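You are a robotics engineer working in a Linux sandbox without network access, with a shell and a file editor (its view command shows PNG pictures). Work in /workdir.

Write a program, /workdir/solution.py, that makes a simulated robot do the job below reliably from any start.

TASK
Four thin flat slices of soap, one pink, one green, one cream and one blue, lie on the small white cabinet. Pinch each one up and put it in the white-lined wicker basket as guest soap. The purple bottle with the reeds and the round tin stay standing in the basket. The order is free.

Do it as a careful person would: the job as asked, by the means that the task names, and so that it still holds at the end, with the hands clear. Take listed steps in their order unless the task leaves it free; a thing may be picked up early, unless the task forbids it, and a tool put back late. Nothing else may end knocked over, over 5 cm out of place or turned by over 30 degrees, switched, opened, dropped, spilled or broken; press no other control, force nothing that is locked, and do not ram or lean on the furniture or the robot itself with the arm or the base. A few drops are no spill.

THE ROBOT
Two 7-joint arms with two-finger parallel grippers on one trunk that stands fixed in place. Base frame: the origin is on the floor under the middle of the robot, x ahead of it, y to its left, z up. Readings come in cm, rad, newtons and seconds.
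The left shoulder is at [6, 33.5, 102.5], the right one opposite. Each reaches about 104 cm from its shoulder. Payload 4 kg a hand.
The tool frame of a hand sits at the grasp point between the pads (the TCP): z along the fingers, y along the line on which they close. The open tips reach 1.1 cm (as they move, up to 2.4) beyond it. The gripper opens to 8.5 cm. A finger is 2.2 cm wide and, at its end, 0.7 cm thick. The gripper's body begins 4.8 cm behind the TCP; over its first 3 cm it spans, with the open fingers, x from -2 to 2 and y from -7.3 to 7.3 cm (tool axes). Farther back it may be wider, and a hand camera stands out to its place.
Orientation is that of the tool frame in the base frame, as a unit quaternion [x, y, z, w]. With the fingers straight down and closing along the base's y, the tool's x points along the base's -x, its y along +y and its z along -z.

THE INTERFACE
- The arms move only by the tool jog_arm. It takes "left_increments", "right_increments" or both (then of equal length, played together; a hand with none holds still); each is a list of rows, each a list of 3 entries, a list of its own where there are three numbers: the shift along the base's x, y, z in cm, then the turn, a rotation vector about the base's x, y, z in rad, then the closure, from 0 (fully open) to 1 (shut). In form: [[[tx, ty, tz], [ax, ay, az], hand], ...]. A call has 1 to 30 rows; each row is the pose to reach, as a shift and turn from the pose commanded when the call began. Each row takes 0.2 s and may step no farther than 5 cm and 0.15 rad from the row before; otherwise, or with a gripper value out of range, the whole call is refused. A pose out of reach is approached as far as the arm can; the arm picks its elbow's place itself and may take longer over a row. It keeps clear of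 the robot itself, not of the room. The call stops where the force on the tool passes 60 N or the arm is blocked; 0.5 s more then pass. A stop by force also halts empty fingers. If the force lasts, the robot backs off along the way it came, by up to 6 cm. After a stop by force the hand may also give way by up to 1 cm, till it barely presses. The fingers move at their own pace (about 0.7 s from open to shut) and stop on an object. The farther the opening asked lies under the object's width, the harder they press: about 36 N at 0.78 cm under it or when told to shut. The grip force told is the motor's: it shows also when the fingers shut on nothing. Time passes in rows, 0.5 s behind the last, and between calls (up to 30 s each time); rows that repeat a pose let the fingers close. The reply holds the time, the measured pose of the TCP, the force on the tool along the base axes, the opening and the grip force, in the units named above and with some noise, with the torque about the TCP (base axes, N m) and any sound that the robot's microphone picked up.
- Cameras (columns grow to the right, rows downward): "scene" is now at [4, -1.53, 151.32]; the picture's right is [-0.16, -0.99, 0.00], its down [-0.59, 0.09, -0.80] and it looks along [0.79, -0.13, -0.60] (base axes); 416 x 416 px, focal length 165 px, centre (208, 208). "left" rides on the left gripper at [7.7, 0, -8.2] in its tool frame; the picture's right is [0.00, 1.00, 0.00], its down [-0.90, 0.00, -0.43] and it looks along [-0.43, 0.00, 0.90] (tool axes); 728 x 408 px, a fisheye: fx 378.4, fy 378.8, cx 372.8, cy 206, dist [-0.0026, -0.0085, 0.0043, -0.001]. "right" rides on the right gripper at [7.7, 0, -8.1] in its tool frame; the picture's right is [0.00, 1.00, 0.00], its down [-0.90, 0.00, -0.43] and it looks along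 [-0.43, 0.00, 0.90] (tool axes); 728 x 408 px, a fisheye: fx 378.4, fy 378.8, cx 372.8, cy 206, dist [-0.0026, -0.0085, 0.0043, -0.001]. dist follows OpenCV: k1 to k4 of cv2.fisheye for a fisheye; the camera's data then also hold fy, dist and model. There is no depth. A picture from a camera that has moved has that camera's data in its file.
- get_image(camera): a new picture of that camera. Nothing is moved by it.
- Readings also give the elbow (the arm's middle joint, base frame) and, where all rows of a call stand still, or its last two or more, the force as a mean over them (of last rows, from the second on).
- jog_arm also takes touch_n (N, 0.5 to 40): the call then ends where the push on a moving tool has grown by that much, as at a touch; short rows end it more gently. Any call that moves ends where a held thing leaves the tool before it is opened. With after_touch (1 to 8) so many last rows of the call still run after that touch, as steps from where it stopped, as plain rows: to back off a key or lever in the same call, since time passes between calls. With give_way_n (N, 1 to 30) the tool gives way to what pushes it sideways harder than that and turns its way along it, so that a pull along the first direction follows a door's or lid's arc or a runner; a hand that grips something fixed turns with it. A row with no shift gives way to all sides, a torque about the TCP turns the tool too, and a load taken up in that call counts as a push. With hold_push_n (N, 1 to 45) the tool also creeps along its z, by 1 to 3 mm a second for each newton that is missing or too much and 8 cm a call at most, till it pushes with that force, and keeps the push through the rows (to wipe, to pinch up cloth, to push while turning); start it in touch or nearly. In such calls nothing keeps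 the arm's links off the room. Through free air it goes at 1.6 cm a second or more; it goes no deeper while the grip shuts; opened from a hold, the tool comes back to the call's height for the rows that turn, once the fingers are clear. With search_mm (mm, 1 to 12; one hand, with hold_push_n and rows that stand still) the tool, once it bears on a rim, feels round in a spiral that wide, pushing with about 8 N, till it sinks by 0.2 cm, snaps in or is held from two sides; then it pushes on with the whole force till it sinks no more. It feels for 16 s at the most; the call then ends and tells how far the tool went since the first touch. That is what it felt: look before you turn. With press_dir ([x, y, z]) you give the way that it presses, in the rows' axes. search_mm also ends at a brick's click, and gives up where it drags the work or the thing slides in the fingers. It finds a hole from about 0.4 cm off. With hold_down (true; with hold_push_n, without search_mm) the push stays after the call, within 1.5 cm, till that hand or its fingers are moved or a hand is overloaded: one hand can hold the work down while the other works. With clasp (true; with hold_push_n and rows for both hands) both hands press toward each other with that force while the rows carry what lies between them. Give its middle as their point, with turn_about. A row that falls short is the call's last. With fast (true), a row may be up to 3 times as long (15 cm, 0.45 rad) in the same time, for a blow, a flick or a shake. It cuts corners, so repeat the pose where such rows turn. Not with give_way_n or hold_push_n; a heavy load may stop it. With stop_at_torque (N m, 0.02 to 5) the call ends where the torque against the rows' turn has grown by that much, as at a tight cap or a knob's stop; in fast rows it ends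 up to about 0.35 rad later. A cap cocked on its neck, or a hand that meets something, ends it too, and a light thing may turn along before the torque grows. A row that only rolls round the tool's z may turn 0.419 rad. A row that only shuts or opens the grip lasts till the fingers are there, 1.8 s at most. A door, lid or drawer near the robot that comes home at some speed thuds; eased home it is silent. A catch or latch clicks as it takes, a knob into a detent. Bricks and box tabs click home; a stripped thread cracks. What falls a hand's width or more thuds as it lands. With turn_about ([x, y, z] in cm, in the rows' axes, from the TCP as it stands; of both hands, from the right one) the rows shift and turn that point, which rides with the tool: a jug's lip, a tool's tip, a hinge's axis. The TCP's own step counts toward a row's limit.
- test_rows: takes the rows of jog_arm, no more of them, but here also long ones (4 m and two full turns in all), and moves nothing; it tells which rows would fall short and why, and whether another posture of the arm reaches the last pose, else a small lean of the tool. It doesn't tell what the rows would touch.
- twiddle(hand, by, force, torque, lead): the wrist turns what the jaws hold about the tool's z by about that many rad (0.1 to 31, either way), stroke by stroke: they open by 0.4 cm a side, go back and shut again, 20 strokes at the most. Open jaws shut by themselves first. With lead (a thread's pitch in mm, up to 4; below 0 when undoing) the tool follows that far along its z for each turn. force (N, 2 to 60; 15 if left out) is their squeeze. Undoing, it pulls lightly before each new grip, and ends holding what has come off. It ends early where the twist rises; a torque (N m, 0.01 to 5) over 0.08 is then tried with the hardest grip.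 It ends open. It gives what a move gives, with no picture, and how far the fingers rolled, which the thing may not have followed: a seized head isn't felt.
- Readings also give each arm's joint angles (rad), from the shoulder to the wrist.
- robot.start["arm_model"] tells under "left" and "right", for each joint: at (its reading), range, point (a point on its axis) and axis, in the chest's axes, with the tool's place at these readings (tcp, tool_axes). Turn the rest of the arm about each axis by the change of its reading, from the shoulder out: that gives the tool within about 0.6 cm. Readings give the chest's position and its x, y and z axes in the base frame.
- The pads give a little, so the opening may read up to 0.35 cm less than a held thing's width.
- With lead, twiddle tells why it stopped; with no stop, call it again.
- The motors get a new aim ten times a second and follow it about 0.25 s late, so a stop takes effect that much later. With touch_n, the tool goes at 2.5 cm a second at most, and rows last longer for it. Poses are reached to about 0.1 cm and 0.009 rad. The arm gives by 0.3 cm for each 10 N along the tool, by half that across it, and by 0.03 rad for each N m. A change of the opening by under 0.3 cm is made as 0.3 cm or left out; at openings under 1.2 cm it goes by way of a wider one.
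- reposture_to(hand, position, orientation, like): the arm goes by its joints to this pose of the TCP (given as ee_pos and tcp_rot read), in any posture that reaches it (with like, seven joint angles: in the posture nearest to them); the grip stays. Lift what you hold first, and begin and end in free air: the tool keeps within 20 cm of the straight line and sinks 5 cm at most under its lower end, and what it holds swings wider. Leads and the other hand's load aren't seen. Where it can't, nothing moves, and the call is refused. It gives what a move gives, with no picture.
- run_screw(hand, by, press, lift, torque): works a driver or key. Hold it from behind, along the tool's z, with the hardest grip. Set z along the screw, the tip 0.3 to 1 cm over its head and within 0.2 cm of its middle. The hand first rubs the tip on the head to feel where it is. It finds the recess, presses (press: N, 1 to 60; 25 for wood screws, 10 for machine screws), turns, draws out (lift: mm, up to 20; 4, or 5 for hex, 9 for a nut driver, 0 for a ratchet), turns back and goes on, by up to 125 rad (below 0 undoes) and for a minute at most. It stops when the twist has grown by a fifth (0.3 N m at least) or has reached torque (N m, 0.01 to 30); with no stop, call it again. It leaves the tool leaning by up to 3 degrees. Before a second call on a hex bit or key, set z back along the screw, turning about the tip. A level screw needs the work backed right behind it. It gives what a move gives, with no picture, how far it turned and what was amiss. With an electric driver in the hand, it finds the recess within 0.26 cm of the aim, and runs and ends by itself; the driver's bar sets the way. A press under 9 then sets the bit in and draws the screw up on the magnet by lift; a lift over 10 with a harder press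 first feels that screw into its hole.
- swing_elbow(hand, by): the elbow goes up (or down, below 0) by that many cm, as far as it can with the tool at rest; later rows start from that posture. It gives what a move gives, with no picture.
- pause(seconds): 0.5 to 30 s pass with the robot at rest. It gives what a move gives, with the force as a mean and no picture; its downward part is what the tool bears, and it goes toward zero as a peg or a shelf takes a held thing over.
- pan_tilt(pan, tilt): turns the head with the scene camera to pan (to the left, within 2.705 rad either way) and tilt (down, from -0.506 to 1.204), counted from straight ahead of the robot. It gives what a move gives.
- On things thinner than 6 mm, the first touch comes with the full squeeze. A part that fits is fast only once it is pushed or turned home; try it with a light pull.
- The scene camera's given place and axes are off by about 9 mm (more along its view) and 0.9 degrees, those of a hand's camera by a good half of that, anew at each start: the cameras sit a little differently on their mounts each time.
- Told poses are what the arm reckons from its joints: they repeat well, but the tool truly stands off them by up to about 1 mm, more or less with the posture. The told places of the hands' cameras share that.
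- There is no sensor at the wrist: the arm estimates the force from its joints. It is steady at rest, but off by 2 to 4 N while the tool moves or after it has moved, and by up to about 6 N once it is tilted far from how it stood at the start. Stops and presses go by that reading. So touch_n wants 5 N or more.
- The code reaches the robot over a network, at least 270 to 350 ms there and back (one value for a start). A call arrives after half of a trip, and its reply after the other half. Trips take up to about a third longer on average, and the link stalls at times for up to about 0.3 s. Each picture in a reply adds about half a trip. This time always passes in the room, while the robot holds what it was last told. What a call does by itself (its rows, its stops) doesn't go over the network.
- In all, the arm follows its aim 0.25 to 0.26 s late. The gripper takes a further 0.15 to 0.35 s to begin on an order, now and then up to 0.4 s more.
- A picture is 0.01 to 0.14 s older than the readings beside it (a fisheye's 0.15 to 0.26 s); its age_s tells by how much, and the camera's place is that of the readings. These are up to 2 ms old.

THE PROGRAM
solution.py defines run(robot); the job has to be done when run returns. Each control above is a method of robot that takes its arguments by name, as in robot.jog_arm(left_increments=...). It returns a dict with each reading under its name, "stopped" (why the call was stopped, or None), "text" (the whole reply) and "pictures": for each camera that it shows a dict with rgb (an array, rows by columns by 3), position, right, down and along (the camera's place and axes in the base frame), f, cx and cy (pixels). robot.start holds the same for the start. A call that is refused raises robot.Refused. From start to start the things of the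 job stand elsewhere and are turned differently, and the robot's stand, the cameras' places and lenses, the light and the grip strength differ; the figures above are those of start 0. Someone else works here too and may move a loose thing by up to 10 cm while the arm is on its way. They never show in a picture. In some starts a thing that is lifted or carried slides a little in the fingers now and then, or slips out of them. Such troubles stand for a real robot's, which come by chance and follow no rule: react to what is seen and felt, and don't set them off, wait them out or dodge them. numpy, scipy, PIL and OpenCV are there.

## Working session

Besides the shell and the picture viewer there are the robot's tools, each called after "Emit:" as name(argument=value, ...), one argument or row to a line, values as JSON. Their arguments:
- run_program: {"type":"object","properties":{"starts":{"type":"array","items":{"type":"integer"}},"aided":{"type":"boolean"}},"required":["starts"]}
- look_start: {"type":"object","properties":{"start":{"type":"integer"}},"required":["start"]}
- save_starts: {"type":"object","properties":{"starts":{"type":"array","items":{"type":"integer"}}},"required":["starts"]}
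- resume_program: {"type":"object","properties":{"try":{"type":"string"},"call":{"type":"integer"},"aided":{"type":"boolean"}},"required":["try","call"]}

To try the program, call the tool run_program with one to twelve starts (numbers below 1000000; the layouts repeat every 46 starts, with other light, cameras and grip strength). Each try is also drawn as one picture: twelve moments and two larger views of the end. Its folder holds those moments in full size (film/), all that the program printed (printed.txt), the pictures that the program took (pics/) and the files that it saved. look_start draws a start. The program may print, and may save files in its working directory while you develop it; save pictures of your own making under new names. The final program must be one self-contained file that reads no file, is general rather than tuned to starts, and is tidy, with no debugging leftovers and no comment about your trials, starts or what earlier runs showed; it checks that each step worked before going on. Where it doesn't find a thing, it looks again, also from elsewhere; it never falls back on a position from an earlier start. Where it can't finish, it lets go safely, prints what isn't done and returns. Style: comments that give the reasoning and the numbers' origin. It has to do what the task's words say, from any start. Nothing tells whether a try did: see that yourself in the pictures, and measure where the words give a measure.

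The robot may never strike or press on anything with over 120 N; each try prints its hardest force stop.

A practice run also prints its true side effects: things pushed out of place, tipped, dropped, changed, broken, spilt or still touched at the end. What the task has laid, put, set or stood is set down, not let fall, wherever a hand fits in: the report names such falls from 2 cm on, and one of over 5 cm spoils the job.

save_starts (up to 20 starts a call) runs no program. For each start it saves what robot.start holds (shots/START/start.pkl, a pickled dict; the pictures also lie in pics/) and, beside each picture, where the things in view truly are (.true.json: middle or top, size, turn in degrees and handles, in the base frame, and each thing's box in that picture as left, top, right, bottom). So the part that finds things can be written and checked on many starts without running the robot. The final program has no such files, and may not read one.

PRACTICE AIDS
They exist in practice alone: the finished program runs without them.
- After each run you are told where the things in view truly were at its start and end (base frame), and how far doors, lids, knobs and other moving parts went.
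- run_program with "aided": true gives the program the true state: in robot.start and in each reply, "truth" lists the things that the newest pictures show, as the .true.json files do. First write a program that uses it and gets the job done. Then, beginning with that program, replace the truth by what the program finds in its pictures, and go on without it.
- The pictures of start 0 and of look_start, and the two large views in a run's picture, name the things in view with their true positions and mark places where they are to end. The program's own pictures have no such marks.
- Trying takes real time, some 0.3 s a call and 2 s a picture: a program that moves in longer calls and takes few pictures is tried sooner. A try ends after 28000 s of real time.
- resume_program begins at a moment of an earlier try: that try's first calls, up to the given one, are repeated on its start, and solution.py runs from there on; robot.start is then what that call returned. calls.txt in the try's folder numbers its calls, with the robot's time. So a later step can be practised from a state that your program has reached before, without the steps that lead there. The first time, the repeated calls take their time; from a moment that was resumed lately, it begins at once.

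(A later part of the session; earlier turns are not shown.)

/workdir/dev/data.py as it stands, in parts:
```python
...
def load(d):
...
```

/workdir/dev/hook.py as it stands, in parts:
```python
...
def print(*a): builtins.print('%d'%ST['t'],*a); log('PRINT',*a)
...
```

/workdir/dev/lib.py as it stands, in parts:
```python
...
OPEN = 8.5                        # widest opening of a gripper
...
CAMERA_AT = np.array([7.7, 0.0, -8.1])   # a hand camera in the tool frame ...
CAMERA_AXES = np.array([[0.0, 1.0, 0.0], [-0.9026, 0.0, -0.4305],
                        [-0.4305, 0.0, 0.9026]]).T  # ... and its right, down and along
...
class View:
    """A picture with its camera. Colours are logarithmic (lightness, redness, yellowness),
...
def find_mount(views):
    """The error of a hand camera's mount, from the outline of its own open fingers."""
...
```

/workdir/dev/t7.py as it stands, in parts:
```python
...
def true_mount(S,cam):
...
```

```bash
cd /workdir/dev && cat src/50_find.py
```

```text
# --------------------------------------------------------------------------- finding things

def rounded(half, corner, z):
    """48 points round a level rectangle with round corners, and their outward normals."""
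    square = polyline([(1, -1), (1, 1), (-1, 1), (-1, -1), (1, -1)], 2 / 12 + 1e-9)[:-1] * half
    core = np.clip(square, corner - np.array(half), np.array(half) - corner)
    normals = unit(square - core)
    return np.c_[core + corner * normals, np.full(48, z)], np.c_[normals, np.zeros(48)]


def wicker_match(view, spots):
    """How well a picture shows a brown band with white above and below it at basket spots."""
    pixels = []
    for half, height in (((7.8, 9.3), 1.3), ((8.0, 9.5), 3.4),      # wicker
                         ((8.9, 10.4), 7.0), ((8.6, 10.1), -0.3)):  # lining, cabinet
        points, normals = rounded(half, 1.5, TOP_Z + height)
        placed = put(points[::2], spots)
        pixels.append(view.pixels(placed))
    facing = over((unit(view.eye - placed) * put(normals[::2], spots * (0, 0, 1))).sum(-1))
    low, high, lining, cabinet = (view.colour(row) for row in pixels)
    # Wicker is about 0.6 darker and 0.6 yellower than white; the wooden floor only 0.2 yellower.
    darker = lining[..., 0] - (low + high)[..., 0] / 2
    yellower = (low + high)[..., 2] / 2 - np.maximum(lining[..., 2], cabinet[..., 2])
    brown = np.clip(np.minimum(yellower, 2 * darker), 0, 0.5) - abs(lining - cabinet)[..., 2] / 2
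    return (np.prod([view.shows(row) for row in pixels], 0) * facing * (brown - 0.05)).sum(-1)


def best_places(cost, candidates, wide, count, **effort):
    """Refine the best few candidates that lie apart: a list of (values, cost), best first."""
    costs = np.concatenate([cost(candidates[i:i + 500]) for i in range(0, len(candidates), 500)])
    found = []
    for _ in range(count):
        best = candidates[costs.argmin()]
        costs[length(candidates[:, :2] - best[:2]) < 1.5 * wide[0]] = np.inf
        found.append(evolve(cost, best - wide, best + wide, best[None], **effort))
    return sorted(found, key=lambda pair: pair[1])


def find_basket(views):
    """The basket's spot to about a centimetre, searched for all over the reach; and the match."""
    spots = grid(np.arange(0, 110, 2.0), np.arange(-110, 110, 3.0), np.linspace(-0.6, 0.6, 5))
    spots = spots[abs(length(spots[:, :2]) - 80) < 35]
    spots[:, 2] += np.arctan2(spots[:, 1], spots[:, 0])   # its long side faces the robot, roughly
    spot, cost = best_places(lambda spots: -sum(over(wicker_match(view, spots)) for view in views),
                             spots, (3, 4, 0.25), 4, draws=500, rounds=12)[0]
    return spot, -cost


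def basket_cover(view, basket):
    """Mask of the picture that the basket covers."""
    return view.mask(put(np.vstack([rounded((7.8, 9.3), 1.5, TOP_Z)[0],
                                    rounded((8.9, 10.4), 2.5, RIM_Z - 0.3)[0]]), basket))


def basket_hollow(view, basket):
    """Mask of the picture that shows the basket's inside."""
    return view.mask(put(rounded((8.2, 9.7), 2.0, RIM_Z - 0.2)[0], basket))


def rim_match(views, spots):
    """How well the pictures show the outline of the basket's rolled rim at nearby spots."""
    middle, outward = rounded((8.45, 10.15), 2.25, RIM_Z - 0.55)
    along, match, seen = np.cross(UP, outward), 0.0, 4.0
    for view in views:
        grazed = unit(np.cross(along, np.r_[local(view.eye, spots[0]), view.eye[2]] - middle))
        grazed *= 0.55 * np.sign((grazed * (UP + 0.15 * outward)).sum(1, keepdims=True))
        outline = np.stack([middle + grazed, middle + grazed + 0.05 * along], 1)
        pairs = view.pixels(put_edges(outline, spots))
        visible = view.shows(pairs[:, :, 0])
        match, seen = match + (visible * length(view.edge(pairs))).sum(1), seen + visible.sum(1)
    return match / seen


def fit_basket(views, spot):
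    """The basket's spot to about 2 mm, from its rim and its wicker together."""
    wide = np.array([1.0, 1.0, 0.1])
    return evolve(lambda spots: -rim_match(views, spots)
                    - sum(wicker_match(view, spots) for view in views) / len(views),
                    spot - wide, spot + wide, spot[None], draws=500, rounds=8)[0]


def find_top(views, basket):
    """The spot of the cabinet's top, which is lighter than all around it; and the match."""
    outline = edges(2.0, SQUARE * (*TOP_HALF, 0) + TOP_Z * UP)
    masks = [view.uncovered * (1 - basket_cover(view, basket)) for view in views]

    def cost(spots, blur):
        total = 0.0
        for view, mask in zip(views, masks):
            pairs = view.pixels(put_edges(outline, spots))
            lighter = np.tanh(view.across(pairs, blur)[..., 0] / -0.1)
            total -= (view.read(mask, pairs[:, :, 0]) * lighter).mean(1) / len(views)
        return total

    shifts = grid(np.arange(-4, 4.1, 0.8), np.arange(-12, 12.1, 0.8), np.arange(-0.5, 0.51, 0.04))
    spots = put(shifts, basket) + (0, 0, basket[2])
    spot = best_places(lambda spots: cost(spots, 3.0), spots, (1, 1, 0.05), 3, draws=100, rounds=4)[0][0]
    wide = np.array([0.5, 0.5, 0.03])
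    spot, best = evolve(lambda spots: cost(spots, 1.5), spot - wide, spot + wide, draws=100, rounds=5)
    return spot, -best


def find_bottle(views, basket):
    """The purple bottle's spot in the basket, from the hue step at its sides; and the match."""
    heights = FLOOR_Z + np.array([1.0, 2.5, 4.0, 5.5, 8.0, 9.0, 10.3])
    radii = np.array([2.1, 2.1, 2.1, 2.1, 1.2, 1.2, 1.55])[:, None]

    def cost(places):
        axis, total = put(heights[:, None] * UP, np.c_[places, 0 * places[:, 0]]), 0.0
        for view in views:
            sideways = unit(np.cross(UP, view.eye - axis))
            for side in (-1, 1):
                inner, outer = (view.pixels(axis + side * (radii + by) * sideways)
                                for by in (-0.3, 0.3))
                # Against white the bottle is 0.07 redder and 0.14 less yellow.
                purple = (view.colour(inner, 2.5) - view.colour(outer, 2.5)) @ (0, 1, -0.5)
                total -= (view.shows(inner) * np.clip(purple / 0.14, -1, 1)).mean(1)
        return total / (2 * len(views))

    places = put(grid(np.arange(-6, 6.1, 0.5), np.arange(-7.5, 7.6, 0.5), (0,)), basket)[:, :2]
    place, best = best_places(cost, places, np.array([0.5, 0.5]), 1, draws=50, rounds=3)[0]
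    return np.r_[place, 0.0], -best


def tin_match(views, masks, spots, blur):
    """How well the pictures show the two round edges of the tin at spots."""
    turn = np.linspace(0, 2 * np.pi, 20, endpoint=False)[:, None] + (0, 0.01)
    outward = np.tile(np.stack([np.cos(turn), 0 * turn, np.sin(turn)], -1), (2, 1, 1))
    face = np.repeat([(0, -1, 0), (0, 1, 0)], 20, 0)
    rims = put_edges(4.2 * outward + 1.35 * face[:, None] + TIN_Z * UP, spots)
    normals = put(np.vstack([outward[:, 0], face]), spots * (0, 0, 1)).reshape(len(spots), 2, -1, 3)
    match = seen = 0.0
    for view, mask in zip(views, masks):
        pairs = view.pixels(rims)
        facing = (normals * (view.eye - rims[:, None, :, 0])).sum(-1).max(1) > 0
        visible = facing * view.read(mask, pairs[:, :, 0])
        match += (visible * length(view.edge(pairs, blur))).sum(1)
        seen += visible.sum(1) + 3
    return match / seen


def find_tin(views, basket, bottle):
    """The spot of the tin, searched for all over the basket's floor; and the match."""
    masks = [view.uncovered * basket_hollow(view, basket) for view in views]
    spots = put(grid(np.arange(-6.3, 6.4, 0.7), np.arange(-7.7, 7.8, 0.7),
                     np.arange(-0.5, 0.5, 0.05) * np.pi), basket) + (0, 0, basket[2])
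    corners = put(grid((-4, 0, 4), (-1, 1), (0,)), spots)
    spots = spots[(off_rectangle(corners, basket, BASKET_INSIDE).max(1) < 0)
                  & (length(corners[..., :2] - bottle[:2]).min(1) > BOTTLE_RADIUS)]
    wide = np.array([0.7, 0.7, 0.15])
    rough = best_places(lambda spots: -tin_match(views, masks, spots, 2.5), spots, wide, 3,
                        draws=50, rounds=3)
    spot, best = min((evolve(lambda spots: -tin_match(views, masks, spots, 1.2), spot - wide / 2,
                               spot + wide / 2, spot[None], draws=100, rounds=4)
                      for spot, _ in rough), key=lambda found: found[1])
    return spot, -best


def tin_in_place(view, room):
    """Whether a picture shows the tin within 4 mm of its spot. It then gives 0.55 to 0.8;
    a chance fit nearby gives less than that."""
    masks, wide = [view.uncovered * basket_hollow(view, room.basket)], np.array([0.4, 0.4, 0.05])
    return evolve(lambda spots: -tin_match([view], masks, spots, 1.2), room.tin - wide,
                  room.tin + wide, draws=150, rounds=3)[1] < -0.55


class Ground:
    """Where a view shows the top, or the floor inside the basket, and that white's colour."""

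    def __init__(self, view, room, inside):
        self.view = view
        self.mask = view.uncovered * (basket_hollow(view, room.basket) if inside
                                      else 1 - basket_cover(view, room.basket))
        turn = np.linspace(0, 2 * np.pi, 24)
        ring = np.c_[np.cos(turn), np.sin(turn), 0 * turn]
        tin = [TIN_RADIUS * ring[:, [0, 2, 1]] + (0, y, TIN_Z) for y in (-TIN_HALF, TIN_HALF)]
        bottle = [BOTTLE_RADIUS * ring + z * UP for z in (FLOOR_Z, REEDS_Z)]
        flower = [FLOWER_RADIUS * ring + (FLOWER_Z + z) * UP for z in (-FLOWER_HALF, FLOWER_HALF)]
        for solid, spot in ((tin, room.tin), (bottle, room.bottle), (flower, room.bottle)):
            self.mask *= 1 - view.mask(put(np.vstack(solid), spot))
        share = grid(np.linspace(-0.95, 0.95, 20), np.linspace(-0.95, 0.95, 38), (1,))
        pixels = view.pixels(put(share * (*BASKET_INSIDE, FLOOR_Z), room.basket) if inside
                             else put(share * (*TOP_HALF, TOP_Z), room.top))
        samples = view.colour(pixels)[self.shows(pixels) > 0.5]
        self.white = np.median(samples, 0) if len(samples) else np.zeros(3)

    def shows(self, pixels):
        return self.view.read(self.mask, pixels)

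    def hues(self, pixels):
        """0 to 1 for each of COLOURS. Even in glare, pink is 0.07 redder than the white, green
        0.12 less red, and blue 0.07 less red and 0.09 less yellow. Cream is none of these; it
        is only 0.03 yellower and a little lighter, so plain white still counts by half."""
        light, red, yellow = np.moveaxis(self.view.colour(pixels, 2.4) - self.white, -1, 0)
        pink, green = red - 0.6 * abs(yellow), np.minimum(yellow, 0) - red
        blue = np.minimum(-0.7 * yellow, -1.5 * red)
        cream = np.min([0.065 - np.max([pink, green, blue, -yellow], 0), 0.35 - yellow,
                        0.032 + 0.6 * over(yellow + 0.2 * np.clip(light, -0.1, 0.05))], 0)
        return np.clip((np.stack([pink, green, cream, blue], -1) - 0.015) / 0.035, 0, 1)


def slice_match(grounds, room, spots, tolerance):
    """How well pictures show a slice of each colour at spots (n, 4): (n, 4) values, 0 to 1.
    That is the share of its outline that is an edge, times the share of its face in that hue."""
    core = SLICE / 2 - 0.3   # the edges are rounded by 0.3 cm
    line = edges(0.8, SQUARE * core)
    sides = unit(line[:, 1] - line[:, 0]) @ unit(np.diff(SQUARE, axis=0)).T > 0.5
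    lift = spots[:, 3, None, None] * UP
    line = put_edges(line + SLICE[2] / 2 * UP, spots[:, :3]) + lift[:, None]
    face = put(grid((-1.3, 0, 1.3), (-0.7, 0.7), (SLICE[2],)), spots[:, :3]) + lift
    matches = []
    for ground in grounds:
        view = ground.view
        grazed = unit(np.cross(view.eye - line[:, :, 0], line[:, :, 1] - line[:, :, 0]))
        bulge = 0.3 * grazed + np.sign(grazed[..., 2:]) * core[2] * UP
        pairs, pixels = view.pixels(line + bulge[:, :, None]), view.pixels(face)
        blur = tolerance * view.picture["f"] / length(view.eye - face.mean((0, 1)))
        visible = ground.shows(pairs[:, :, 0])
        steps = visible[..., None] * view.edge(pairs, 0.6 * max(2, round(blur / 0.6)), 0.05)
        # Along a side the steps of a true edge add up, while grain cancels out. A corner of
        # the cabinet has such sides too, but not all round, so the weakest side counts half.
        edge = length(sides.T @ steps)
        weakest = ((edge + 0.2) / (visible @ sides + 0.5)).min(1)
        outline = np.sqrt(weakest * edge.sum(1) / (visible.sum(1) + 3))
        # Soap is plain: a pattern, which has edges everywhere, is no slice.
        grain = abs(view.colour(pixels, 1.2) - view.colour(pixels, 2.4))[..., 0]
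        visible = ground.shows(pixels)
        weight = visible * np.clip(2 - grain / 0.04, 0, 1) / (visible.sum(1, keepdims=True) + 0.5)
        matches.append(outline[:, None] * (weight[..., None] * ground.hues(pixels)).sum(1))
    possible = ((abs(off_rectangle(face, room.basket, BASKET_HALF) + 0.25).min(1) > 0.4)
                & (np.minimum(room.off_tin(face), room.off_bottle(face)).min(1) > -0.5)
                & (off_rectangle(spots, room.top, TOP_HALF) < 0))
    # Glare or a thing in the way may spoil most pictures, so the best two decide.
    best = np.sort(matches, 0)[-2:]
    return possible[:, None] * np.maximum(best.mean(0), 0.85 * best[-1])


def find_slices(views, room, colours, inside=False, near=None):
    """The best spot and its match for each colour: on the top or inside the basket, and
    all over it or within 2 cm of a place."""
    grounds = [Ground(view, room, inside) for view in views]
    half, middle = (BASKET_INSIDE, room.basket) if inside else (TOP_HALF, room.top)
    if near is not None:
        half, middle = (2, 2), near[:3]
    spots = put(grid(*(np.arange(-size, size + 0.1, 0.5) for size in half),
                     np.arange(10) * np.pi / 10), middle)
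    spots = spots[(off_rectangle(spots, room.basket, BASKET_INSIDE) < 0) == inside]

    def match(spots, tolerance):
        return slice_match(grounds, room, room.settle(spots, but=colours), tolerance)

    rough = np.vstack([match(spots[i:i + 800], 0.2) for i in range(0, len(spots), 800)])
    found, wide = {}, np.array([0.5, 0.5, 0.3])
    for colour in colours:
        column, fits = COLOURS.index(colour), []
        for _ in range(4):
            seed = spots[rough[:, column].argmax()]
            alike = abs(wrap(spots[:, 2] - seed[2], np.pi)) < 0.5
            rough[alike & (length(spots[:, :2] - seed[:2]) < 1), column] = -1
            for tolerance, reach in ((0.2, wide), (0.08, wide / 2)):
                seed, cost = evolve(lambda spots: -match(spots, tolerance)[:, column],
                                    seed - reach, seed + reach, seed[None], draws=120, rounds=3)
            fits.append((seed, cost))
        spot, cost = min(fits, key=lambda fit: fit[1])
        found[colour] = room.settle(spot[None], but=colours)[0], -cost
    return found
```

```bash
cd /workdir/dev && cat src/60_job.py; cat hook.py; cat build.sh s.sh
```

```text
# --------------------------------------------------------------------------- the job
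# A "station" is a place for a hand camera, then places that it should show; in the basket's frame.

FRONT = {"left": [(-28, 16, 112), (0, -20, 79), (0, 14, 79)],
         "right": [(-28, -24, 112), (0, -20, 79), (0, 14, 79)]}
OVER_TOP = [[(-15, -17, 103), (0, -20, 79), (0, -2, 82)],
            [(-3, -16, 110), (0, -20, 79), (0, 0, 82)],
            [(-15, 15, 103), (0, 14, 79), (0, -2, 82)],
            [(-2, 13, 110), (0, 14, 79), (0, -4, 82)]]
OVER_BASKET = [[(-3, 4, 112), (0, 10, 84), (0, -10, 84)],
               [(0, 6.5, 104), (4, 4, 80), (-4, 4, 80)],
               [(-4, -5, 110), (-4, -5, 80), (4, -5, 80)]]
ROUND_BASKET = [[(-22, 0, 102), (-12, -8, 79), (-12, 8, 79)],
                [(4, -18, 104), (10, -10, 79), (4, -20, 79)],
                [(4, 17, 104), (10, 9, 79), (4, 14, 79)]]

BASKET_MATCH = 0.8   # the basket gives over 1.1, wood or cloth about half of that
PART_MATCH = 0.3     # the top, the bottle and the tin show half of their outline or more
SLICE_MATCH = 0.36   # a slice gives 0.55 to 0.8 in full view, other things up to 0.25 ...
CREAM_MATCH = 0.47   # ... but up to 0.4 for cream, which has hardly a hue of its own
RELAY_COST = 2.0     # what a plan must gain to be worth a second pinch
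HOPELESS = 12.0      # a plan that costs more has the hand in something, or out of reach
TRIES = 6            # failed steps after which a slice is left alone


class Job:
    def __init__(self, robot):
        self.robot, self.room = robot, Room()
        self.arms = [Arm(robot, name) for name in ("left", "right")]
        self.active = self.arms[0]
        self.mounts = {}            # arm: the error of its camera's mount
        self.failures = Counter()   # by colour, and by (colour, arm, quarter) of a pinch
        self.relays = Counter()     # how often each slice was handed over
        self.missing = set()        # slices that no station shows

    # ----- looking

    def other(self, arm):
        return self.arms[arm is self.arms[0]]

    def outside(self):
        """The slices that are neither in the basket nor in a hand."""
        held = [arm.load.colour for arm in self.arms if arm.load]
        return [colour for colour in COLOURS if not (self.room.in_basket(colour) or colour in held)]

    def park(self, arm):
        if arm.rest is not None and length(arm.pose[:3] - arm.rest[:3]) > 3:
            poses = np.repeat(arm.rest[None], 13, 0)
            poses[:, 5] = arm.pose[5] + np.linspace(-1.5, 1.5, 13)
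            costs = 10 * arm.strain(poses, self.room) + abs(poses[:, 5] - arm.pose[5])
            arm.move(*plan_path(arm, self.room, poses[costs.argmin()]))

    def go(self, arm, pose):
        """One arm works at a time; the other waits at its side of the cabinet."""
        self.park(self.other(arm))
        self.active = arm
        if length((pose - arm.pose) * POSE_SCALE) > 0.4:
            arm.move(*plan_path(arm, self.room, pose))

    def look(self, arm):
        view = View(self.robot.get_image(camera=arm.name)["pictures"][arm.name], arm.gap)
        view.mount(self.mounts.get(arm, np.zeros(6)))
        return view

    def look_from(self, station, arms=None):
        eye, *targets = put(station, self.room.basket)
        plans = {arm: plan_view(arm, self.room, eye, np.array(targets))
                 for arm in arms or self.arms}
        arm = min(plans, key=lambda arm: plans[arm][1] + 0.05 * length(arm.shoulder - eye)
                  + 0.5 * (arm is not self.active))
        self.go(arm, plans[arm][0])
        return self.look(arm)

    def locate(self):
        """Find the basket roughly from where the hands are, and settle where they will wait."""
        pictures = self.robot.start["pictures"]
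        views = [View(pictures["scene"])] + [View(pictures[arm.name], arm.gap) for arm in self.arms]
        spot, match = find_basket(views)
        ahead = np.arctan2(*sum(arm.pose for arm in self.arms)[1::-1])
        for pan in (0.0, 0.5, -0.5):
            if match > BASKET_MATCH:
                break
            # The hands may hide it from the head, and their own cameras look too far down.
            for arm in self.arms:
                left = np.array([-np.sin(ahead), np.cos(ahead)])
                arm.move(arm.pose + np.r_[4 * arm.side * left, 2, -0.15 * left, 0])
            self.robot.pan_tilt(pan=float(ahead + pan), tilt=0.75)
            scene = View(self.robot.get_image(camera="scene")["pictures"]["scene"])
            spot, match = find_basket([scene] + [self.look(arm) for arm in self.arms])
        if match <= BASKET_MATCH:
            raise Trouble("the basket is not to be seen")
        self.room.basket = spot
        # 41 cm from its shoulder an arm is at ease. The left one stays short of the clothes.
        for arm, aim in zip(self.arms, put([(-20, 30, 0), (-20, -48, 0)], spot)):
            out = unit((aim - arm.shoulder) * (1, 1, 0))
            arm.rest = np.r_[arm.shoulder + 41 * out + 6 * UP, 0, 0, 0]
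            self.other(arm).keep_off = polyline([arm.rest[:3], *arm.posture(arm.rest)[:2]], 10)

    def survey(self, attempt):
        """Measure the basket, the top, the bottle and the tin, then find the slices.
        Each new attempt looks from somewhat other places."""
        room, views = self.room, []
        aside = np.outer((1, 0, 0), (-2, 3 * (-1) ** attempt, -2)) * min(attempt, 3)
        for arm in self.arms:
            views.append(self.look_from(FRONT[arm.name] + aside, [arm]))
            if arm not in self.mounts:
                first = View(self.robot.start["pictures"][arm.name], OPEN)
                self.mounts[arm] = find_mount([first, views[-1]])
                views[-1].mount(self.mounts[arm])
        spot, match = find_basket(views)   # only from the front does much of the wicker show
        if match < BASKET_MATCH:
            raise Trouble("the hands' cameras do not show the basket")
        room.move_basket(spot)
        views += [self.look_from(station + aside) for station in OVER_TOP + OVER_BASKET[:1]]
        room.move_basket(fit_basket(views, spot))
        (top, a), (bottle, b) = find_top(views, room.basket), find_bottle(views, room.basket)
        tin, c = find_tin(views[2:], room.basket, bottle)
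        if min(a, b, c) < PART_MATCH:
            raise Trouble("the top, the bottle or the tin does not show clearly")
        room.top, room.bottle, room.tin = top, bottle, tin
        self.note(views, self.outside())

    def note(self, views, colours, inside=False, near=None):
        """Enter those slices in the room that the pictures show, and tell which they are."""
        found = find_slices(views, self.room, colours, inside, near)
        seen = {colour: spot for colour, (spot, match) in found.items()
                if match > (CREAM_MATCH if colour == "cream" else SLICE_MATCH)}
        self.room.slices.update(seen)
        return seen

    def search(self, colour):
        """Look for a slice from one station after another, the nearest to the hand first."""
        room, views, place = self.room, [], self.active.pose[:2]
        stations = sorted(OVER_TOP + OVER_BASKET, key=lambda station: length(
            put(station, room.basket)[:2, :2].mean(0) - place))
        for station in stations + ROUND_BASKET:
            views.append(self.look_from(station))
            if (colour in self.note(views[-3:], {colour, *self.outside()})
                    or self.note(views[-3:], [colour], inside=True)):
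                return True
        return False

    def check_basket(self, arm):
        """Make sure that the tin, and with it the basket, is still where it was measured.
        The fingers may hide too much of it, so in doubt look again from higher up."""
        if tin_in_place(self.look(arm), self.room):
            return
        if not tin_in_place(self.look_from(OVER_BASKET[0], [arm]), self.room):
            self.room.tin = None
            raise Trouble("the basket or the tin is not where it was")

    # ----- handling

    def laying_costs(self):
        """What it would cost each arm to lay the next slice in the basket."""
        load = Load(None, SLICE[1], SLICE_POINTS + (tip_reach(SLICE[1]) - SLICE[2] / 2) * UP)
        return {arm: SetDown(arm, self.room, load).cost for arm in self.arms}

    def choose(self, colours):
        """The easiest pinch. Slices that are hemmed in get room as the others go."""
        laying = self.laying_costs()
        pinches = [Pinch(arm, self.room, colour, self.room.slices[colour], [quarter])
                   for arm in self.arms for colour in colours for quarter in range(4)]
        return min(pinches, key=lambda pinch: (
            pinch.cost + min(laying[pinch.arm], min(laying.values()) + RELAY_COST)
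            + 0.5 * self.failures[pinch.colour, pinch.arm, pinch.quarter]))

    def aim(self, pinch):
        """Hover over the slice and look again, since anything may have moved meanwhile.
        Gives the corrected pinch, or None if the slice is elsewhere."""
        room, arm, colour = self.room, pinch.arm, pinch.colour
        arm.opening = pinch.opening
        self.go(arm, pinch.hover)
        view = self.look(arm)
        del room.slices[colour]
        if not self.note([view], [colour], near=pinch.spot):
            raise Trouble(f"the {colour} slice is not where it was")
        spot = room.slices[colour]
        spot[2] = pinch.spot[2] + wrap(spot[2] - pinch.spot[2], np.pi)
        better = Pinch(arm, room, colour, spot, [pinch.quarter])
        if length((spot - pinch.spot)[:3] * (1, 1, 3)) > 1.0 or better.cost > pinch.cost + 2:
            raise Trouble(f"the {colour} slice lies otherwise than thought")
        return better

    def take(self, pinch):
        room, arm, colour = self.room, pinch.arm, pinch.colour
        self.go(arm, pinch.hover)
        try:
            if arm.feel(pinch.pose, 0.5) > 0.5:
                del room.slices[colour]
                raise Trouble(f"a finger came down on something by the {colour} slice")
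            # The tips swing forward as they close; rise by that, and by the arm's give.
            rise = tip_reach(pinch.width) - tip_reach(pinch.opening) + 0.1
            arm.move(shifted(arm.pose, rise * UP))
            arm.grip(pinch.width - 0.8)   # 0.8 cm under the width gives the full force
            if abs(arm.gap - pinch.width) > 0.45:
                arm.grip(pinch.opening)
                del room.slices[colour]
                raise Trouble(f"the fingers did not close squarely on the {colour} slice")
            # The pads have centred the slice between them and turned it parallel to them.
            axes = axes_of(arm.pose)
            yaw = np.arctan2(-axes[0, 1], axes[1, 1]) + pinch.quarter * np.pi / 2
            points = put(SLICE_POINTS + pinch.middle[2] * UP, np.r_[pinch.spot[:2], yaw])
            points = (points - arm.pose[:3]) @ axes
            arm.load = Load(colour, pinch.width, points - points.mean(0) * (0, 1, 0))
            del room.slices[colour]
        finally:
            arm.withdraw(shifted(arm.pose, 0.5 * UP), pinch.hover)

    def lay(self, arm, down):
        """Set the load down by feel, and open the fingers only once it bears on something."""
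        colour = arm.load.colour
        try:
            pile = down.spot[3] - (FLOOR_Z if down.inside else TOP_Z)
            early = arm.feel(down.pose, 0.8 + pile)
            arm.check_load()
            if early > 1.5:   # more than a slide in the fingers or one more slice would explain
                raise Trouble(f"the {colour} slice met something on its way down")
            arm.move(shifted(arm.pose, 0.08 * UP))
            arm.load = None
            arm.grip(down.opening)
        finally:
            arm.withdraw(down.hover)

    def lay_on_top(self, arm, taker):
        room, colour = self.room, arm.load.colour
        down = plan_relay(arm, taker, room)
        self.go(arm, down.hover)
        self.note([self.look(arm)], self.outside())
        if room.off_slices(np.r_[down.spot[:2], TOP_Z]) < 2.8:
            raise Trouble("another slice lies where this one was to go")
        self.lay(arm, down)
        room.slices[colour] = down.spot

    def deliver(self, arm):
        """Lay the load in the basket, or on the top if it gets in much better after a new pinch."""
        room, colour = self.room, arm.load.colour
        down, laying = SetDown(arm, room, arm.load), self.laying_costs()
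        best = min(laying, key=laying.get)
        if (down.cost > min(laying[best] + RELAY_COST * (1 + self.relays[colour]), HOPELESS)
                or self.failures[colour] >= TRIES):
            self.lay_on_top(arm, best)
            self.failures[colour] += self.relays[colour]
            self.relays[colour] += 1
            return
        self.go(arm, down.hover)
        self.check_basket(arm)
        self.go(arm, down.hover)
        self.lay(arm, down)
        if not self.search(colour):
            print(f"The {colour} slice was let go in the basket, but does not show clearly there.")
            room.slices[colour] = down.spot

    def top_is_clear(self):
        return not self.note([self.look_from(station) for station in OVER_TOP[::-2]], COLOURS)

    def work(self):
        """Do whatever step the state of things calls for, till none is left."""
        room = self.room
        self.locate()
        while self.failures[None] < TRIES:
            holder = next((arm for arm in self.arms if arm.load), None)
            todo = [colour for colour in COLOURS if not room.in_basket(colour)
                    and colour not in self.missing and self.failures[colour] < TRIES]
            lost = [colour for colour in todo if colour not in room.slices]
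            blame = [None]
            try:
                if room.tin is None:
                    self.survey(self.failures[None])
                elif holder:
                    blame = [holder.load.colour if holder.load.colour in todo else None]
                    self.deliver(holder)
                elif lost:
                    blame = lost[:1]
                    if not self.search(lost[0]):
                        self.missing.add(lost[0])
                elif todo:
                    pinch = self.choose(todo)
                    blame = [pinch.colour, (pinch.colour, pinch.arm, pinch.quarter)]
                    if pinch.cost > HOPELESS:
                        raise Trouble(f"no hand gets at the {pinch.colour} slice")
                    self.take(self.aim(pinch))
                elif not all(map(room.in_basket, COLOURS)) or self.top_is_clear():
                    return
                else:
                    raise Trouble("a slice still lies on the top")
            except (Trouble, self.robot.Refused) as trouble:
                print(f"Trouble: {trouble}.")
                self.failures.update(blame)

    def finish(self):
        """Put down what is still held, take the hands away and tell what is not done."""
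        for arm in (self.active, self.other(self.active)):
            try:
                if arm.load and self.room.tin is not None:
                    self.lay_on_top(arm, arm)
                self.park(arm)
            except (Trouble, self.robot.Refused) as trouble:
                print(f"The {arm.name} hand is not clear: {trouble}.")
        left = [colour for colour in COLOURS if not self.room.in_basket(colour)]
        print(f"Not in the basket: {', '.join(left)}." if left else "All four are in the basket.")


def run(robot):
    job = Job(robot)
    try:
        job.work()
    except (Trouble, robot.Refused) as trouble:
        print(f"Cannot go on: {trouble}.")
    finally:
        job.finish()


# ------------------------------------------------------------------ dev logging (not in the final file)
import pickle, time, traceback, builtins
np.set_printoptions(precision=2,suppress=True,linewidth=220)
LOG=open('log.txt','w'); JL=open('jog.txt','w'); SH=[]; T={}; ST=dict(t=0,tag='',held=None)
def log(*a): builtins.print('%6.1f'%ST['t'],*a,file=LOG,flush=True)
def print(*a): builtins.print('%d'%ST['t'],*a); log('PRINT',*a)
def tsp(k): o=T[k]; return np.array([*o['centre'][:2],np.radians(o['yaw'])])
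def terr(spot,k):
    if k not in T: return ''
    e=spot[:3]-tsp(k); return 'err %.2f/%.2f'%(length(e[:2]),abs(wrap(e[2],np.pi)))+(' dz %.1f tilt %s'%(spot[3]+.5-T[k]['centre'][2],T[k].get('tilt')) if len(spot)>3 else '')
def tnote(r):
    if 'truth' not in r: return
    from itertools import combinations
    old=dict(T); so=[o for o in r['truth'] if o['name']=='soap end']
    if so and (len(so)==4 or all(c in T for c in COLOURS)):
        cs=COLOURS if len(so)==4 else min(combinations(COLOURS,len(so)),key=lambda cs:sum(min(3-(c==ST['held']),length(np.array(T[c]['centre'])-o['centre'])) for c,o in zip(cs,so)))
        T.update(zip(cs,so))
    for o in r['truth']:
        k={'wicker basket':'basket','patterned tin':'tin','reed diffuser bottle':'bottle'}.get(o['name'])
        if k and 'centre' in o: T[k]=o
    for k in old:
        if k!=ST['held'] and length(np.array(old[k]['centre'])-T[k]['centre'])>.25: log('   MOVED',k,old[k]['centre'],old[k]['yaw'],'->',T[k]['centre'],T[k]['yaw'],T[k].get('tilt'))
class Spy:
    def __init__(s,r): s.r=r; s.start=r.start; s.Refused=r.Refused; tnote(r.start)
    def __getattr__(s,n):
        def f(**k):
            r=getattr(s.r,n)(**k); ST['t']=r.get('time_s',ST['t'])
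            if n=='get_image': tnote(r)
            if n=='test_rows' and 'every row' not in r['text']: log('   TEST',r['text'][:300])
            if r.get('stopped') and 'touch_n' not in k: log('   STOP',r['stopped'])
            if 'sound' in r: log('   SOUND',r['sound'])
            extra=[x for x in r if x not in s.start and x not in('stopped','text','pictures')]
            if extra and n=='jog_arm': builtins.print('extra',{x:r[x] for x in extra},file=JL)
            return r
        return f
def wrapm(cls,name,after=None,before=None):
    f=getattr(cls,name)
    def g(*a,**k):
        if before: before(*a,**k)
        r=f(*a,**k)
        if after: after(r,*a,**k)
        return r
    setattr(cls,name,g)
def wrapf(name,after):
    f=globals()[name]
    def g(*a,**k): r=f(*a,**k); after(r,*a,**k); return r
    globals()[name]=g
def _j(r,s,poses,**k):
    m=s.pose-poses[-1]; builtins.print(s.name,len(poses),'t',s.reply['time_s'],'to',poses[-1],'miss %.2f %.3f'%(length(m[:3]),length(m[3:])),np.array(s.reading('joint angles')),'model %.2f %.2f'%(s.elbow_angle(poses[-1]),s.posture(poses[-1])[2]),'gap',s.gap,s.reading('contact_force'),k or '',r or '',file=JL,flush=True)
wrapm(Arm,'jog',_j)
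wrapm(Arm,'feel',lambda r,s,g,b: log('   feel %.2f'%r,s.reading('contact_force'),'gap',s.gap,(s.reply['stopped'] or 'NO TOUCH')[:60]))
wrapm(Arm,'grip',lambda r,s,o: log('   grip %.1f ->'%o,s.gap,s.reading('gripper_force')))
def _l(v,s,a):
    SH.append(dict(cam=a.name,tag=ST['tag'],t=ST['t'],pic=dict(v.picture),gap=a.gap,pose=a.pose,truth=dict(T),room=pickle.loads(pickle.dumps(s.room.__dict__))))
    if a.load and a.load.colour in T: log('   inhand',(np.array(T[a.load.colour]['centre'])-a.pose[:3])@axes_of(a.pose)-a.load.points.mean(0),'tilt',T[a.load.colour]['tilt'],'gap',a.gap)
wrapm(Job,'look',_l)
def tag(t,*a): ST['tag']=t; log(t,*a)
wrapm(Job,'survey',lambda r,s,n: log('   basket',s.room.basket,terr(s.room.basket,'basket'),'mounts',*s.mounts.values()),lambda s,n: tag('survey'))
wrapm(Job,'search',None,lambda s,c: tag('search '+c))
wrapm(Job,'top_is_clear',None,lambda s: tag('final'))
def _a(s,p): ST['held']=None; tag('hover '+p.colour,p.arm.name,'q',p.quarter,'cost %.2f'%p.cost,p.spot,np.degrees(p.pose[3:]).round())
wrapm(Job,'aim',None,_a)
def _t(s,p): ST['held']=p.colour; log('take cost %.2f'%p.cost,np.degrees(p.pose[3:]).round())
wrapm(Job,'take',None,_t)
wrapm(Job,'deliver',None,lambda s,a: tag('over '+a.load.colour))
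wrapm(Job,'laying_costs',lambda r,s: log('   laying',np.array(list(r.values()))))
wrapm(Job,'lay',None,lambda s,a,d: log('lay',a.name,'inside' if d.inside else 'RELAY','cost %.2f'%d.cost,np.array(local(d.spot,s.room.basket)),d.spot,np.degrees(d.pose[3:]).round()))
wrapf('find_slices',lambda r,v,room,c,inside=False,near=None: log('   #%d'%(len(SH)-1),'in' if inside else 'near' if near is not None else 'top',*['%s %.2f %s %s |'%(k,m,sp[:3] if m>.33 else '',terr(sp,k) if m>.33 else '') for k,(sp,m) in r.items()]))
for _n,_k in (('find_basket','basket'),('find_top','top'),('find_bottle','bottle'),('find_tin','tin')):
    wrapf(_n,lambda r,*a,_k=_k: log('   '+_k,r[0],'%.2f'%r[1],terr(r[0],_k)))
wrapf('plan_view',lambda r,a,*x: builtins.print('view',a.name,r[0],'%.1f'%r[1],file=JL))
wrapm(Job,'finish',lambda r,s: pickle.dump({a.name:m for a,m in s.mounts.items()},open('mount.pkl','wb')))
def _tp(r,view,room):
    masks, wide = [view.uncovered * basket_hollow(view, room.basket)], np.array([0.4, 0.4, 0.05])
    log('   tin_in_place',r,'%.2f'%-evolve(lambda spots: -tin_match([view], masks, spots, 1.2), room.tin - wide, room.tin + wide, draws=150, rounds=3)[1])
wrapf('tin_in_place',_tp)
_run=run
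def run(robot):
    try: _run(Spy(robot))
    except Exception: log(traceback.format_exc()); raise
    finally:
        pickle.dump(SH,open('shots.pkl','wb'))
        for k in T: log('END',k,T[k]['centre'],T[k]['yaw'],T[k].get('tilt'))
#!/bin/bash
cd /workdir/dev; cat src/*.py > lib.py; cat lib.py "$@" > /workdir/solution.py; python3 -m py_compile /workdir/solution.py; rm -rf /workdir/__pycache__
#!/bin/bash
# short digest of runs: s.sh 013
for d in /workdir/runs/$1_start${2:-*}; do echo "== $(basename $d)"; grep -E "PRINT|MOVED|STOP|TEST|SOUND|Traceback|Error|in_place False" $d/log.txt | tr -s ' ' | cut -c1-230; 
python3 - $d <<'P'
import sys,re
L=open(sys.argv[1]+'/log.txt').read()
f=lambda p:' '.join(re.findall(p,L))
print('  take',f(r'take cost (\S+)'),'| lay',f(r'inside cost (\S+)'),'| feel',f(r'feel (\S+)'),'| near',f(r'near \w+ (\S+)'),'| in',f(r'#\d+ in \w+ (\S+)'),'| tin',f(r'in_place \w+ (\S+)'))
print('  end z/tilt',' '.join('%s/%s'%x for x in re.findall(r'END (?:pink|green|cream|blue) \[\S+ \S+ (\S+)\] \S+ (\S+)',L)))
P
done
```

```bash
cd /workdir; cat dev/data.py dev/t7.py dev/simplan.py; ls runs | tr '\n' ' '
```

```text
import pickle,os,glob,numpy as np,cv2
from lib import *
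np.set_printoptions(precision=2,suppress=True,linewidth=190)
def sp(T,k): o=T[k]; return np.array([*o['centre'][:2],np.radians(o['yaw'])])
def load(d):
    d=d if d.startswith('/') else '/workdir/runs/'+d
    S=pickle.load(open(d+'/shots.pkl','rb'))
    for s in S: s['v']=View(s['pic'],s['gap'])
    f=d+'/mount.pkl'
    if not os.path.exists(f):
        pickle.dump({c:find_mount([s['v'] for s in S if s['cam']==c and s['gap']>8.3][:4]) for c in('left','right')},open(f,'wb'))
    M=pickle.load(open(f,'rb'))
    for s in S: s['v'].mount(M[s['cam']])
    return S
def rectv(v,spot,z,hx,hy,sc=20,img=None):
    U,V=np.meshgrid(np.arange(hy,-hy,-1/sc),np.arange(hx,-hx,-1/sc))
    P=put(np.stack([V,U,0*U+z],-1).reshape(-1,3),spot[:3]).reshape(U.shape+(3,))
    return View.read(v.picture['rgb'] if img is None else img,v.pixels(P))
def tile(ims,cols,f='/workdir/pics/m.png',sc=1):
    h=max(i.shape[0] for i in ims); w=max(i.shape[1] for i in ims)
    W=np.zeros((h*((len(ims)+cols-1)//cols),w*cols,3),np.uint8)
    for k,i in enumerate(ims): W[h*(k//cols):h*(k//cols)+i.shape[0],w*(k%cols):w*(k%cols)+i.shape[1]]=i
    if sc!=1: W=cv2.resize(W,None,fx=sc,fy=sc,interpolation=cv2.INTER_AREA)
    cv2.imwrite(f,W[...,::-1])
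def dots(im,px,col=(255,0,0),r=1):
    for p in px.reshape(-1,2): cv2.circle(im,(int(round(p[0]*16)),int(round(p[1]*16))),r*12,col,-1,cv2.LINE_AA,4)
    return im
def room_of(S,d=None):
    V=[s['v'] for s in S if s["tag"] in("far","survey")][:7]; r=Room()
    f=f'/workdir/runs/{d}/room.pkl'
    if d and os.path.exists(f): r.__dict__.update(pickle.load(open(f,'rb'))); return r,V
    r.basket=fit_basket(V,find_basket(V[:2])[0]); r.top=find_top(V,r.basket)[0]; r.bottle=find_bottle(V,r.basket)[0]; r.tin=find_tin(V,r.basket,r.bottle)[0]
    if d: pickle.dump(r.__dict__,open(f,'wb'))
    return r,V
def err(spot,T,c): e=spot[:3]-sp(T,c); return '%.2f/%.2f'%(length(e[:2]),abs(wrap(e[2],np.pi)))
def rm(s):
    r=Room(); r.__dict__.update(s['room']); return r
def tinring(spot):
    t=np.linspace(0,6.28,30); return put(np.vstack([np.c_[4.2*np.cos(t),0*t+y,TIN_Z+4.2*np.sin(t)] for y in(-1.35,1.35)]),spot)
def show(S,idx,cols=3,sc=.7,marks=True):
    ims=[]
    for i in idx:
        s=S[i]; v=s['v']; im=v.picture['rgb'].copy(); r=rm(s)
        if marks and r.tin is not None:
            dots(im,v.pixels(tinring(r.tin)),(0,255,0),2); dots(im,v.pixels(put(rounded((8.45,10.15),2.25,RIM_Z)[0],r.basket)),(255,0,0),2)
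        cv2.putText(im,f"{i} {s['tag']}",(5,20),0,.7,(255,0,0),2); ims.append(im)
    tile(ims,cols,sc=sc)
from data import *
import sys
usual=np.array([.3,.3,.55,.0055,.0055,.0055])
def outline_slice(v,spot):
    core=SLICE/2-.3; line=put_edges(edges(.5,SQUARE*core)+(spot[3]+.5)*UP,spot[:3])
    g=unit(np.cross(v.eye-line[:,0],line[:,1]-line[:,0])); return line+(.3*g+np.sign(g[:,2:])*core[2]*UP)[:,None]
def true_mount(S,cam):
    items=[]; R=[rm(s) for s in S if s.get('room') and s['room']['tin'] is not None]
    r=R[0] if R else room_of(S)[0]
    for s in S:
        if s['cam']!=cam: continue
        v=s['v']; T=s['truth']; g=[Ground(v,r,False),Ground(v,r,True)]; P=[]
        for c in COLOURS:
            o=T[c]
            if o['tilt']>2 or s['tag']=='over '+c: continue
            spot=np.r_[sp(T,c),o['centre'][2]-.5]; L=outline_slice(v,spot); P.append(L[g[int(spot[3]>78.4)].shows(v.pixels(L[:,0]))>.9])
        P=np.vstack(P)
        if len(P)<5: continue
        told=np.stack([v.picture[k] for k in('right','down','along')],1)
        items.append((v,(P.reshape(-1,3)-v.picture['position'])@told))
    def cost(e,blur):
        Rm=Rotation.from_rotvec(e[:,3:]).as_matrix(); t=0;n=0
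        for v,rays in items:
            pairs=v.lens((rays-e[:,None,:3])@Rm).reshape(len(e),-1,2,2); t=t+np.tanh(length(v.across(pairs,blur)*(1,2,2))/.25).sum(1); n+=len(rays)/2
        return .001*((e/usual)**2).sum(1)-t/n
    e=np.zeros(6)
    for blur,w in((5,3.5),(2.5,1.5),(1.2,.8)): e,c=evolve(lambda x:cost(x,blur),e-w*usual,e+w*usual,e[None],draws=1000,rounds=30)
    return e,c
if __name__=='__main__':
  for d in sys.argv[1:]:
    S=load(d); M=pickle.load(open(f'/workdir/runs/{d}/mount.pkl','rb')); G={}
    for cam in('left','right'):
        e,c=true_mount(S,cam); G[cam]=e; k=np.r_[1,1,1,100,100,100]; print(d[4:],cam[0],'true',e*k,'%.2f'%c,'est',M[cam]*k)
    pickle.dump(G,open(f'/workdir/runs/{d}/true_mount.pkl','wb'))
import pickle,json,sys,time,numpy as np
from lib import *
np.set_printoptions(precision=2,suppress=True,linewidth=170)
class Fake:
    def __init__(s,n): s.start=pickle.load(open(f'/workdir/shots/{n}/start.pkl','rb'))
def mkroom(n,b,top):
    r=Room(); t=json.load(open(f'/workdir/shots/{n}/pics/000_scene.true.json'))['things']
    r.top=np.array(top,float); r.basket=np.array([b[0],b[1],top[2]+.052]); f=np.array([b[0],b[1],top[2]])
    r.tin=np.r_[put([[-1,1.5,0]],f)[0,:2],top[2]-.21]; r.bottle=np.r_[put([[4,-4,0]],f)[0,:2],0]
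    for c,o in zip(COLOURS,[o for o in t if o['name']=='soap end']): r.slices[c]=np.array([*o['centre'][:2],np.radians(o['yaw']),TOP_Z])
    return r
if __name__=='__main__':
  for n,b,top in [(0,(71.5,4.5),(73.65,-.3,0)),(2,(86.7,4.5),(85.5,-.3,0)),(5,(80.8,9.5),(79.5,4.7,0))]:
    rb=Fake(n); room=mkroom(n,b,top); arms=[Arm(rb,h) for h in('left','right')]
    print(n,[(a.pose,a.posture(a.pose)[2:],a.reading('joint angles')[5:]) for a in arms])
    for c in COLOURS:
        best=None
        for a in arms:
            t=time.time(); p=Pinch(a,room,c,room.slices[c]); t1=time.time()
            held=(put(SLICE_POINTS,p.spot[:3])+[0,0,TOP_Z+.5]-p.pose[:3])@axes_of(p.pose)
            s=SetDown(a,room,held,p.width)
            print(' ',c,a.name,'q',p.quarter,'cost %.2f'%p.cost,np.degrees(p.pose[3:]).round(),'| set %.2f clr %.2f'%(s.cost,s.clearance),np.array(local(s.spot,room.basket)),s.spot[3],np.degrees(s.pose[3:]).round(),'t %.1f %.1f'%(t1-t,time.time()-t1))
            if best is None or s.cost<best.cost: best=s
        room.slices[c]=best.spot
002_start1 004_start0 005_start0 006_start0 007_start0 007_start2 008_start0 008_start1 008_start10 008_start2 008_start25 008_start28 008_start31 008_start5 008_start9 009_start0 009_start2 009_start5 010_start0 010_start2 010_start31 011_start12 012_start0 012_start2 013_start1 013_start10 013_start25 013_start28 013_start3 013_start9 
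```

```bash
cd /workdir/dev && cat > t8.py <<'E'
from data import *
import sys,copy
k=np.r_[1,1,1,100,100,100]
def comp(views):
    p=dict(views[0].picture); st=np.stack([v.picture['rgb'] for v in views]); p['rgb']=st.max(0); return View(p,OPEN)
def perr(a,b):
    # error in cm at a point 5 cm beyond the tips
    P=(np.array([0,0,7.])-CAMERA_AT)@CAMERA_AXES
    f=lambda e:(P-e[:3])@Rotation.from_rotvec(e[3:]).as_matrix()
    return f(a)-f(b)
for d in sys.argv[1:]:
    S=load(d); n=int(d.split('start')[1]); G=pickle.load(open(f'/workdir/runs/{d}/true_mount.pkl','rb'))
    st=pickle.load(open(f'/workdir/shots/{n}/start.pkl','rb'))
    for cam in('left','right'):
        V=[View(st['pictures'][cam],OPEN)]+[s['v'] for s in S[:7] if s['cam']==cam and s['gap']>8.3]
        print(d,cam[0],len(V),'2mean',perr(find_mount(V[:2]),G[cam]),'2comp',perr(find_mount([comp(V[:2])]),G[cam]),'all',perr(find_mount(V),G[cam]),'allcomp',perr(find_mount([comp(V)]),G[cam]),flush=True)
E
ls ../runs/*/true_mount.pkl; python3 t8.py $(ls -d ../runs/*/true_mount.pkl | cut -d/ -f3)
```

```text
../runs/012_start0/true_mount.pkl
../runs/012_start2/true_mount.pkl
../runs/013_start1/true_mount.pkl
../runs/013_start10/true_mount.pkl
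../runs/013_start25/true_mount.pkl
../runs/013_start28/true_mount.pkl
../runs/013_start3/true_mount.pkl
../runs/013_start9/true_mount.pkl
012_start0 l 4 2mean [ 0.03 -0.13 -0.33] 2comp [ 0.03 -0.15 -0.34] all [ 0.04 -0.13 -0.33] allcomp [ 0.03 -0.14 -0.33]
012_start0 r 5 2mean [ 0.12 -0.17 -0.17] 2comp [ 0.11 -0.15 -0.14] all [ 0.12 -0.14 -0.14] allcomp [ 0.1  -0.13 -0.13]
012_start2 l 5 2mean [-0.05  0.08 -0.08] 2comp [-0.05  0.08 -0.07] all [-0.04  0.09 -0.07] allcomp [-0.05  0.07 -0.07]
012_start2 r 4 2mean [ 0.   -0.02 -0.09] 2comp [ 0.01 -0.03 -0.12] all [ 0.02 -0.02 -0.12] allcomp [ 0.02 -0.03 -0.13]
013_start1 l 6 2mean [-0.02  0.1  -0.11] 2comp [-0.03  0.1  -0.11] all [-0.03  0.11 -0.1 ] allcomp [-0.03  0.1  -0.11]
013_start1 r 3 2mean [-0.4   0.36  1.09] 2comp [ 0.07  0.07 -0.16] all [ 0.09  0.07 -0.18] allcomp [ 0.07  0.06 -0.17]
013_start10 l 4 2mean [-0.03 -0.05 -0.22] 2comp [-0.03 -0.04 -0.22] all [-0.03 -0.04 -0.22] allcomp [-0.03 -0.05 -0.22]
013_start10 r 5 2mean [-0.01  0.11 -0.16] 2comp [-0.01  0.11 -0.16] all [-0.01  0.11 -0.16] allcomp [-0.01  0.11 -0.16]
013_start25 l 7 2mean [ 0.03  0.09 -0.2 ] 2comp [ 0.03  0.06 -0.21] all [ 0.05  0.09 -0.2 ] allcomp [ 0.02  0.06 -0.21]
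013_start25 r 2 2mean [ 0.3  -0.42  0.35] 2comp [ 0.29 -0.47  0.33] all [ 0.3  -0.42  0.35] allcomp [ 0.29 -0.47  0.33]
013_start28 l 5 2mean [-0.06  0.1  -0.23] 2comp [-0.07  0.09 -0.23] all [-0.05  0.1  -0.23] allcomp [-0.06  0.1  -0.23]
013_start28 r 4 2mean [-0.31  0.42  0.94] 2comp [ 0.04  0.06 -0.2 ] all [ 0.05  0.07 -0.22] allcomp [ 0.04  0.05 -0.2 ]
013_start3 l 5 2mean [ 0.14  0.05 -0.09] 2comp [ 0.14  0.03 -0.09] all [ 0.15  0.05 -0.09] allcomp [ 0.13  0.04 -0.09]
013_start3 r 4 2mean [-0.02  0.2  -0.62] 2comp [-0.01  0.19 -0.63] all [-0.01  0.2  -0.62] allcomp [-0.01  0.19 -0.62]
013_start9 l 4 2mean [-0.03  0.22 -0.22] 2comp [-0.03  0.2  -0.22] all [-0.03  0.21 -0.22] allcomp [-0.03  0.21 -0.22]
013_start9 r 5 2mean [ 0.14  0.12 -0.23] 2comp [ 0.14  0.11 -0.24] all [ 0.14  0.12 -0.23] allcomp [ 0.14  0.1  -0.24]
```

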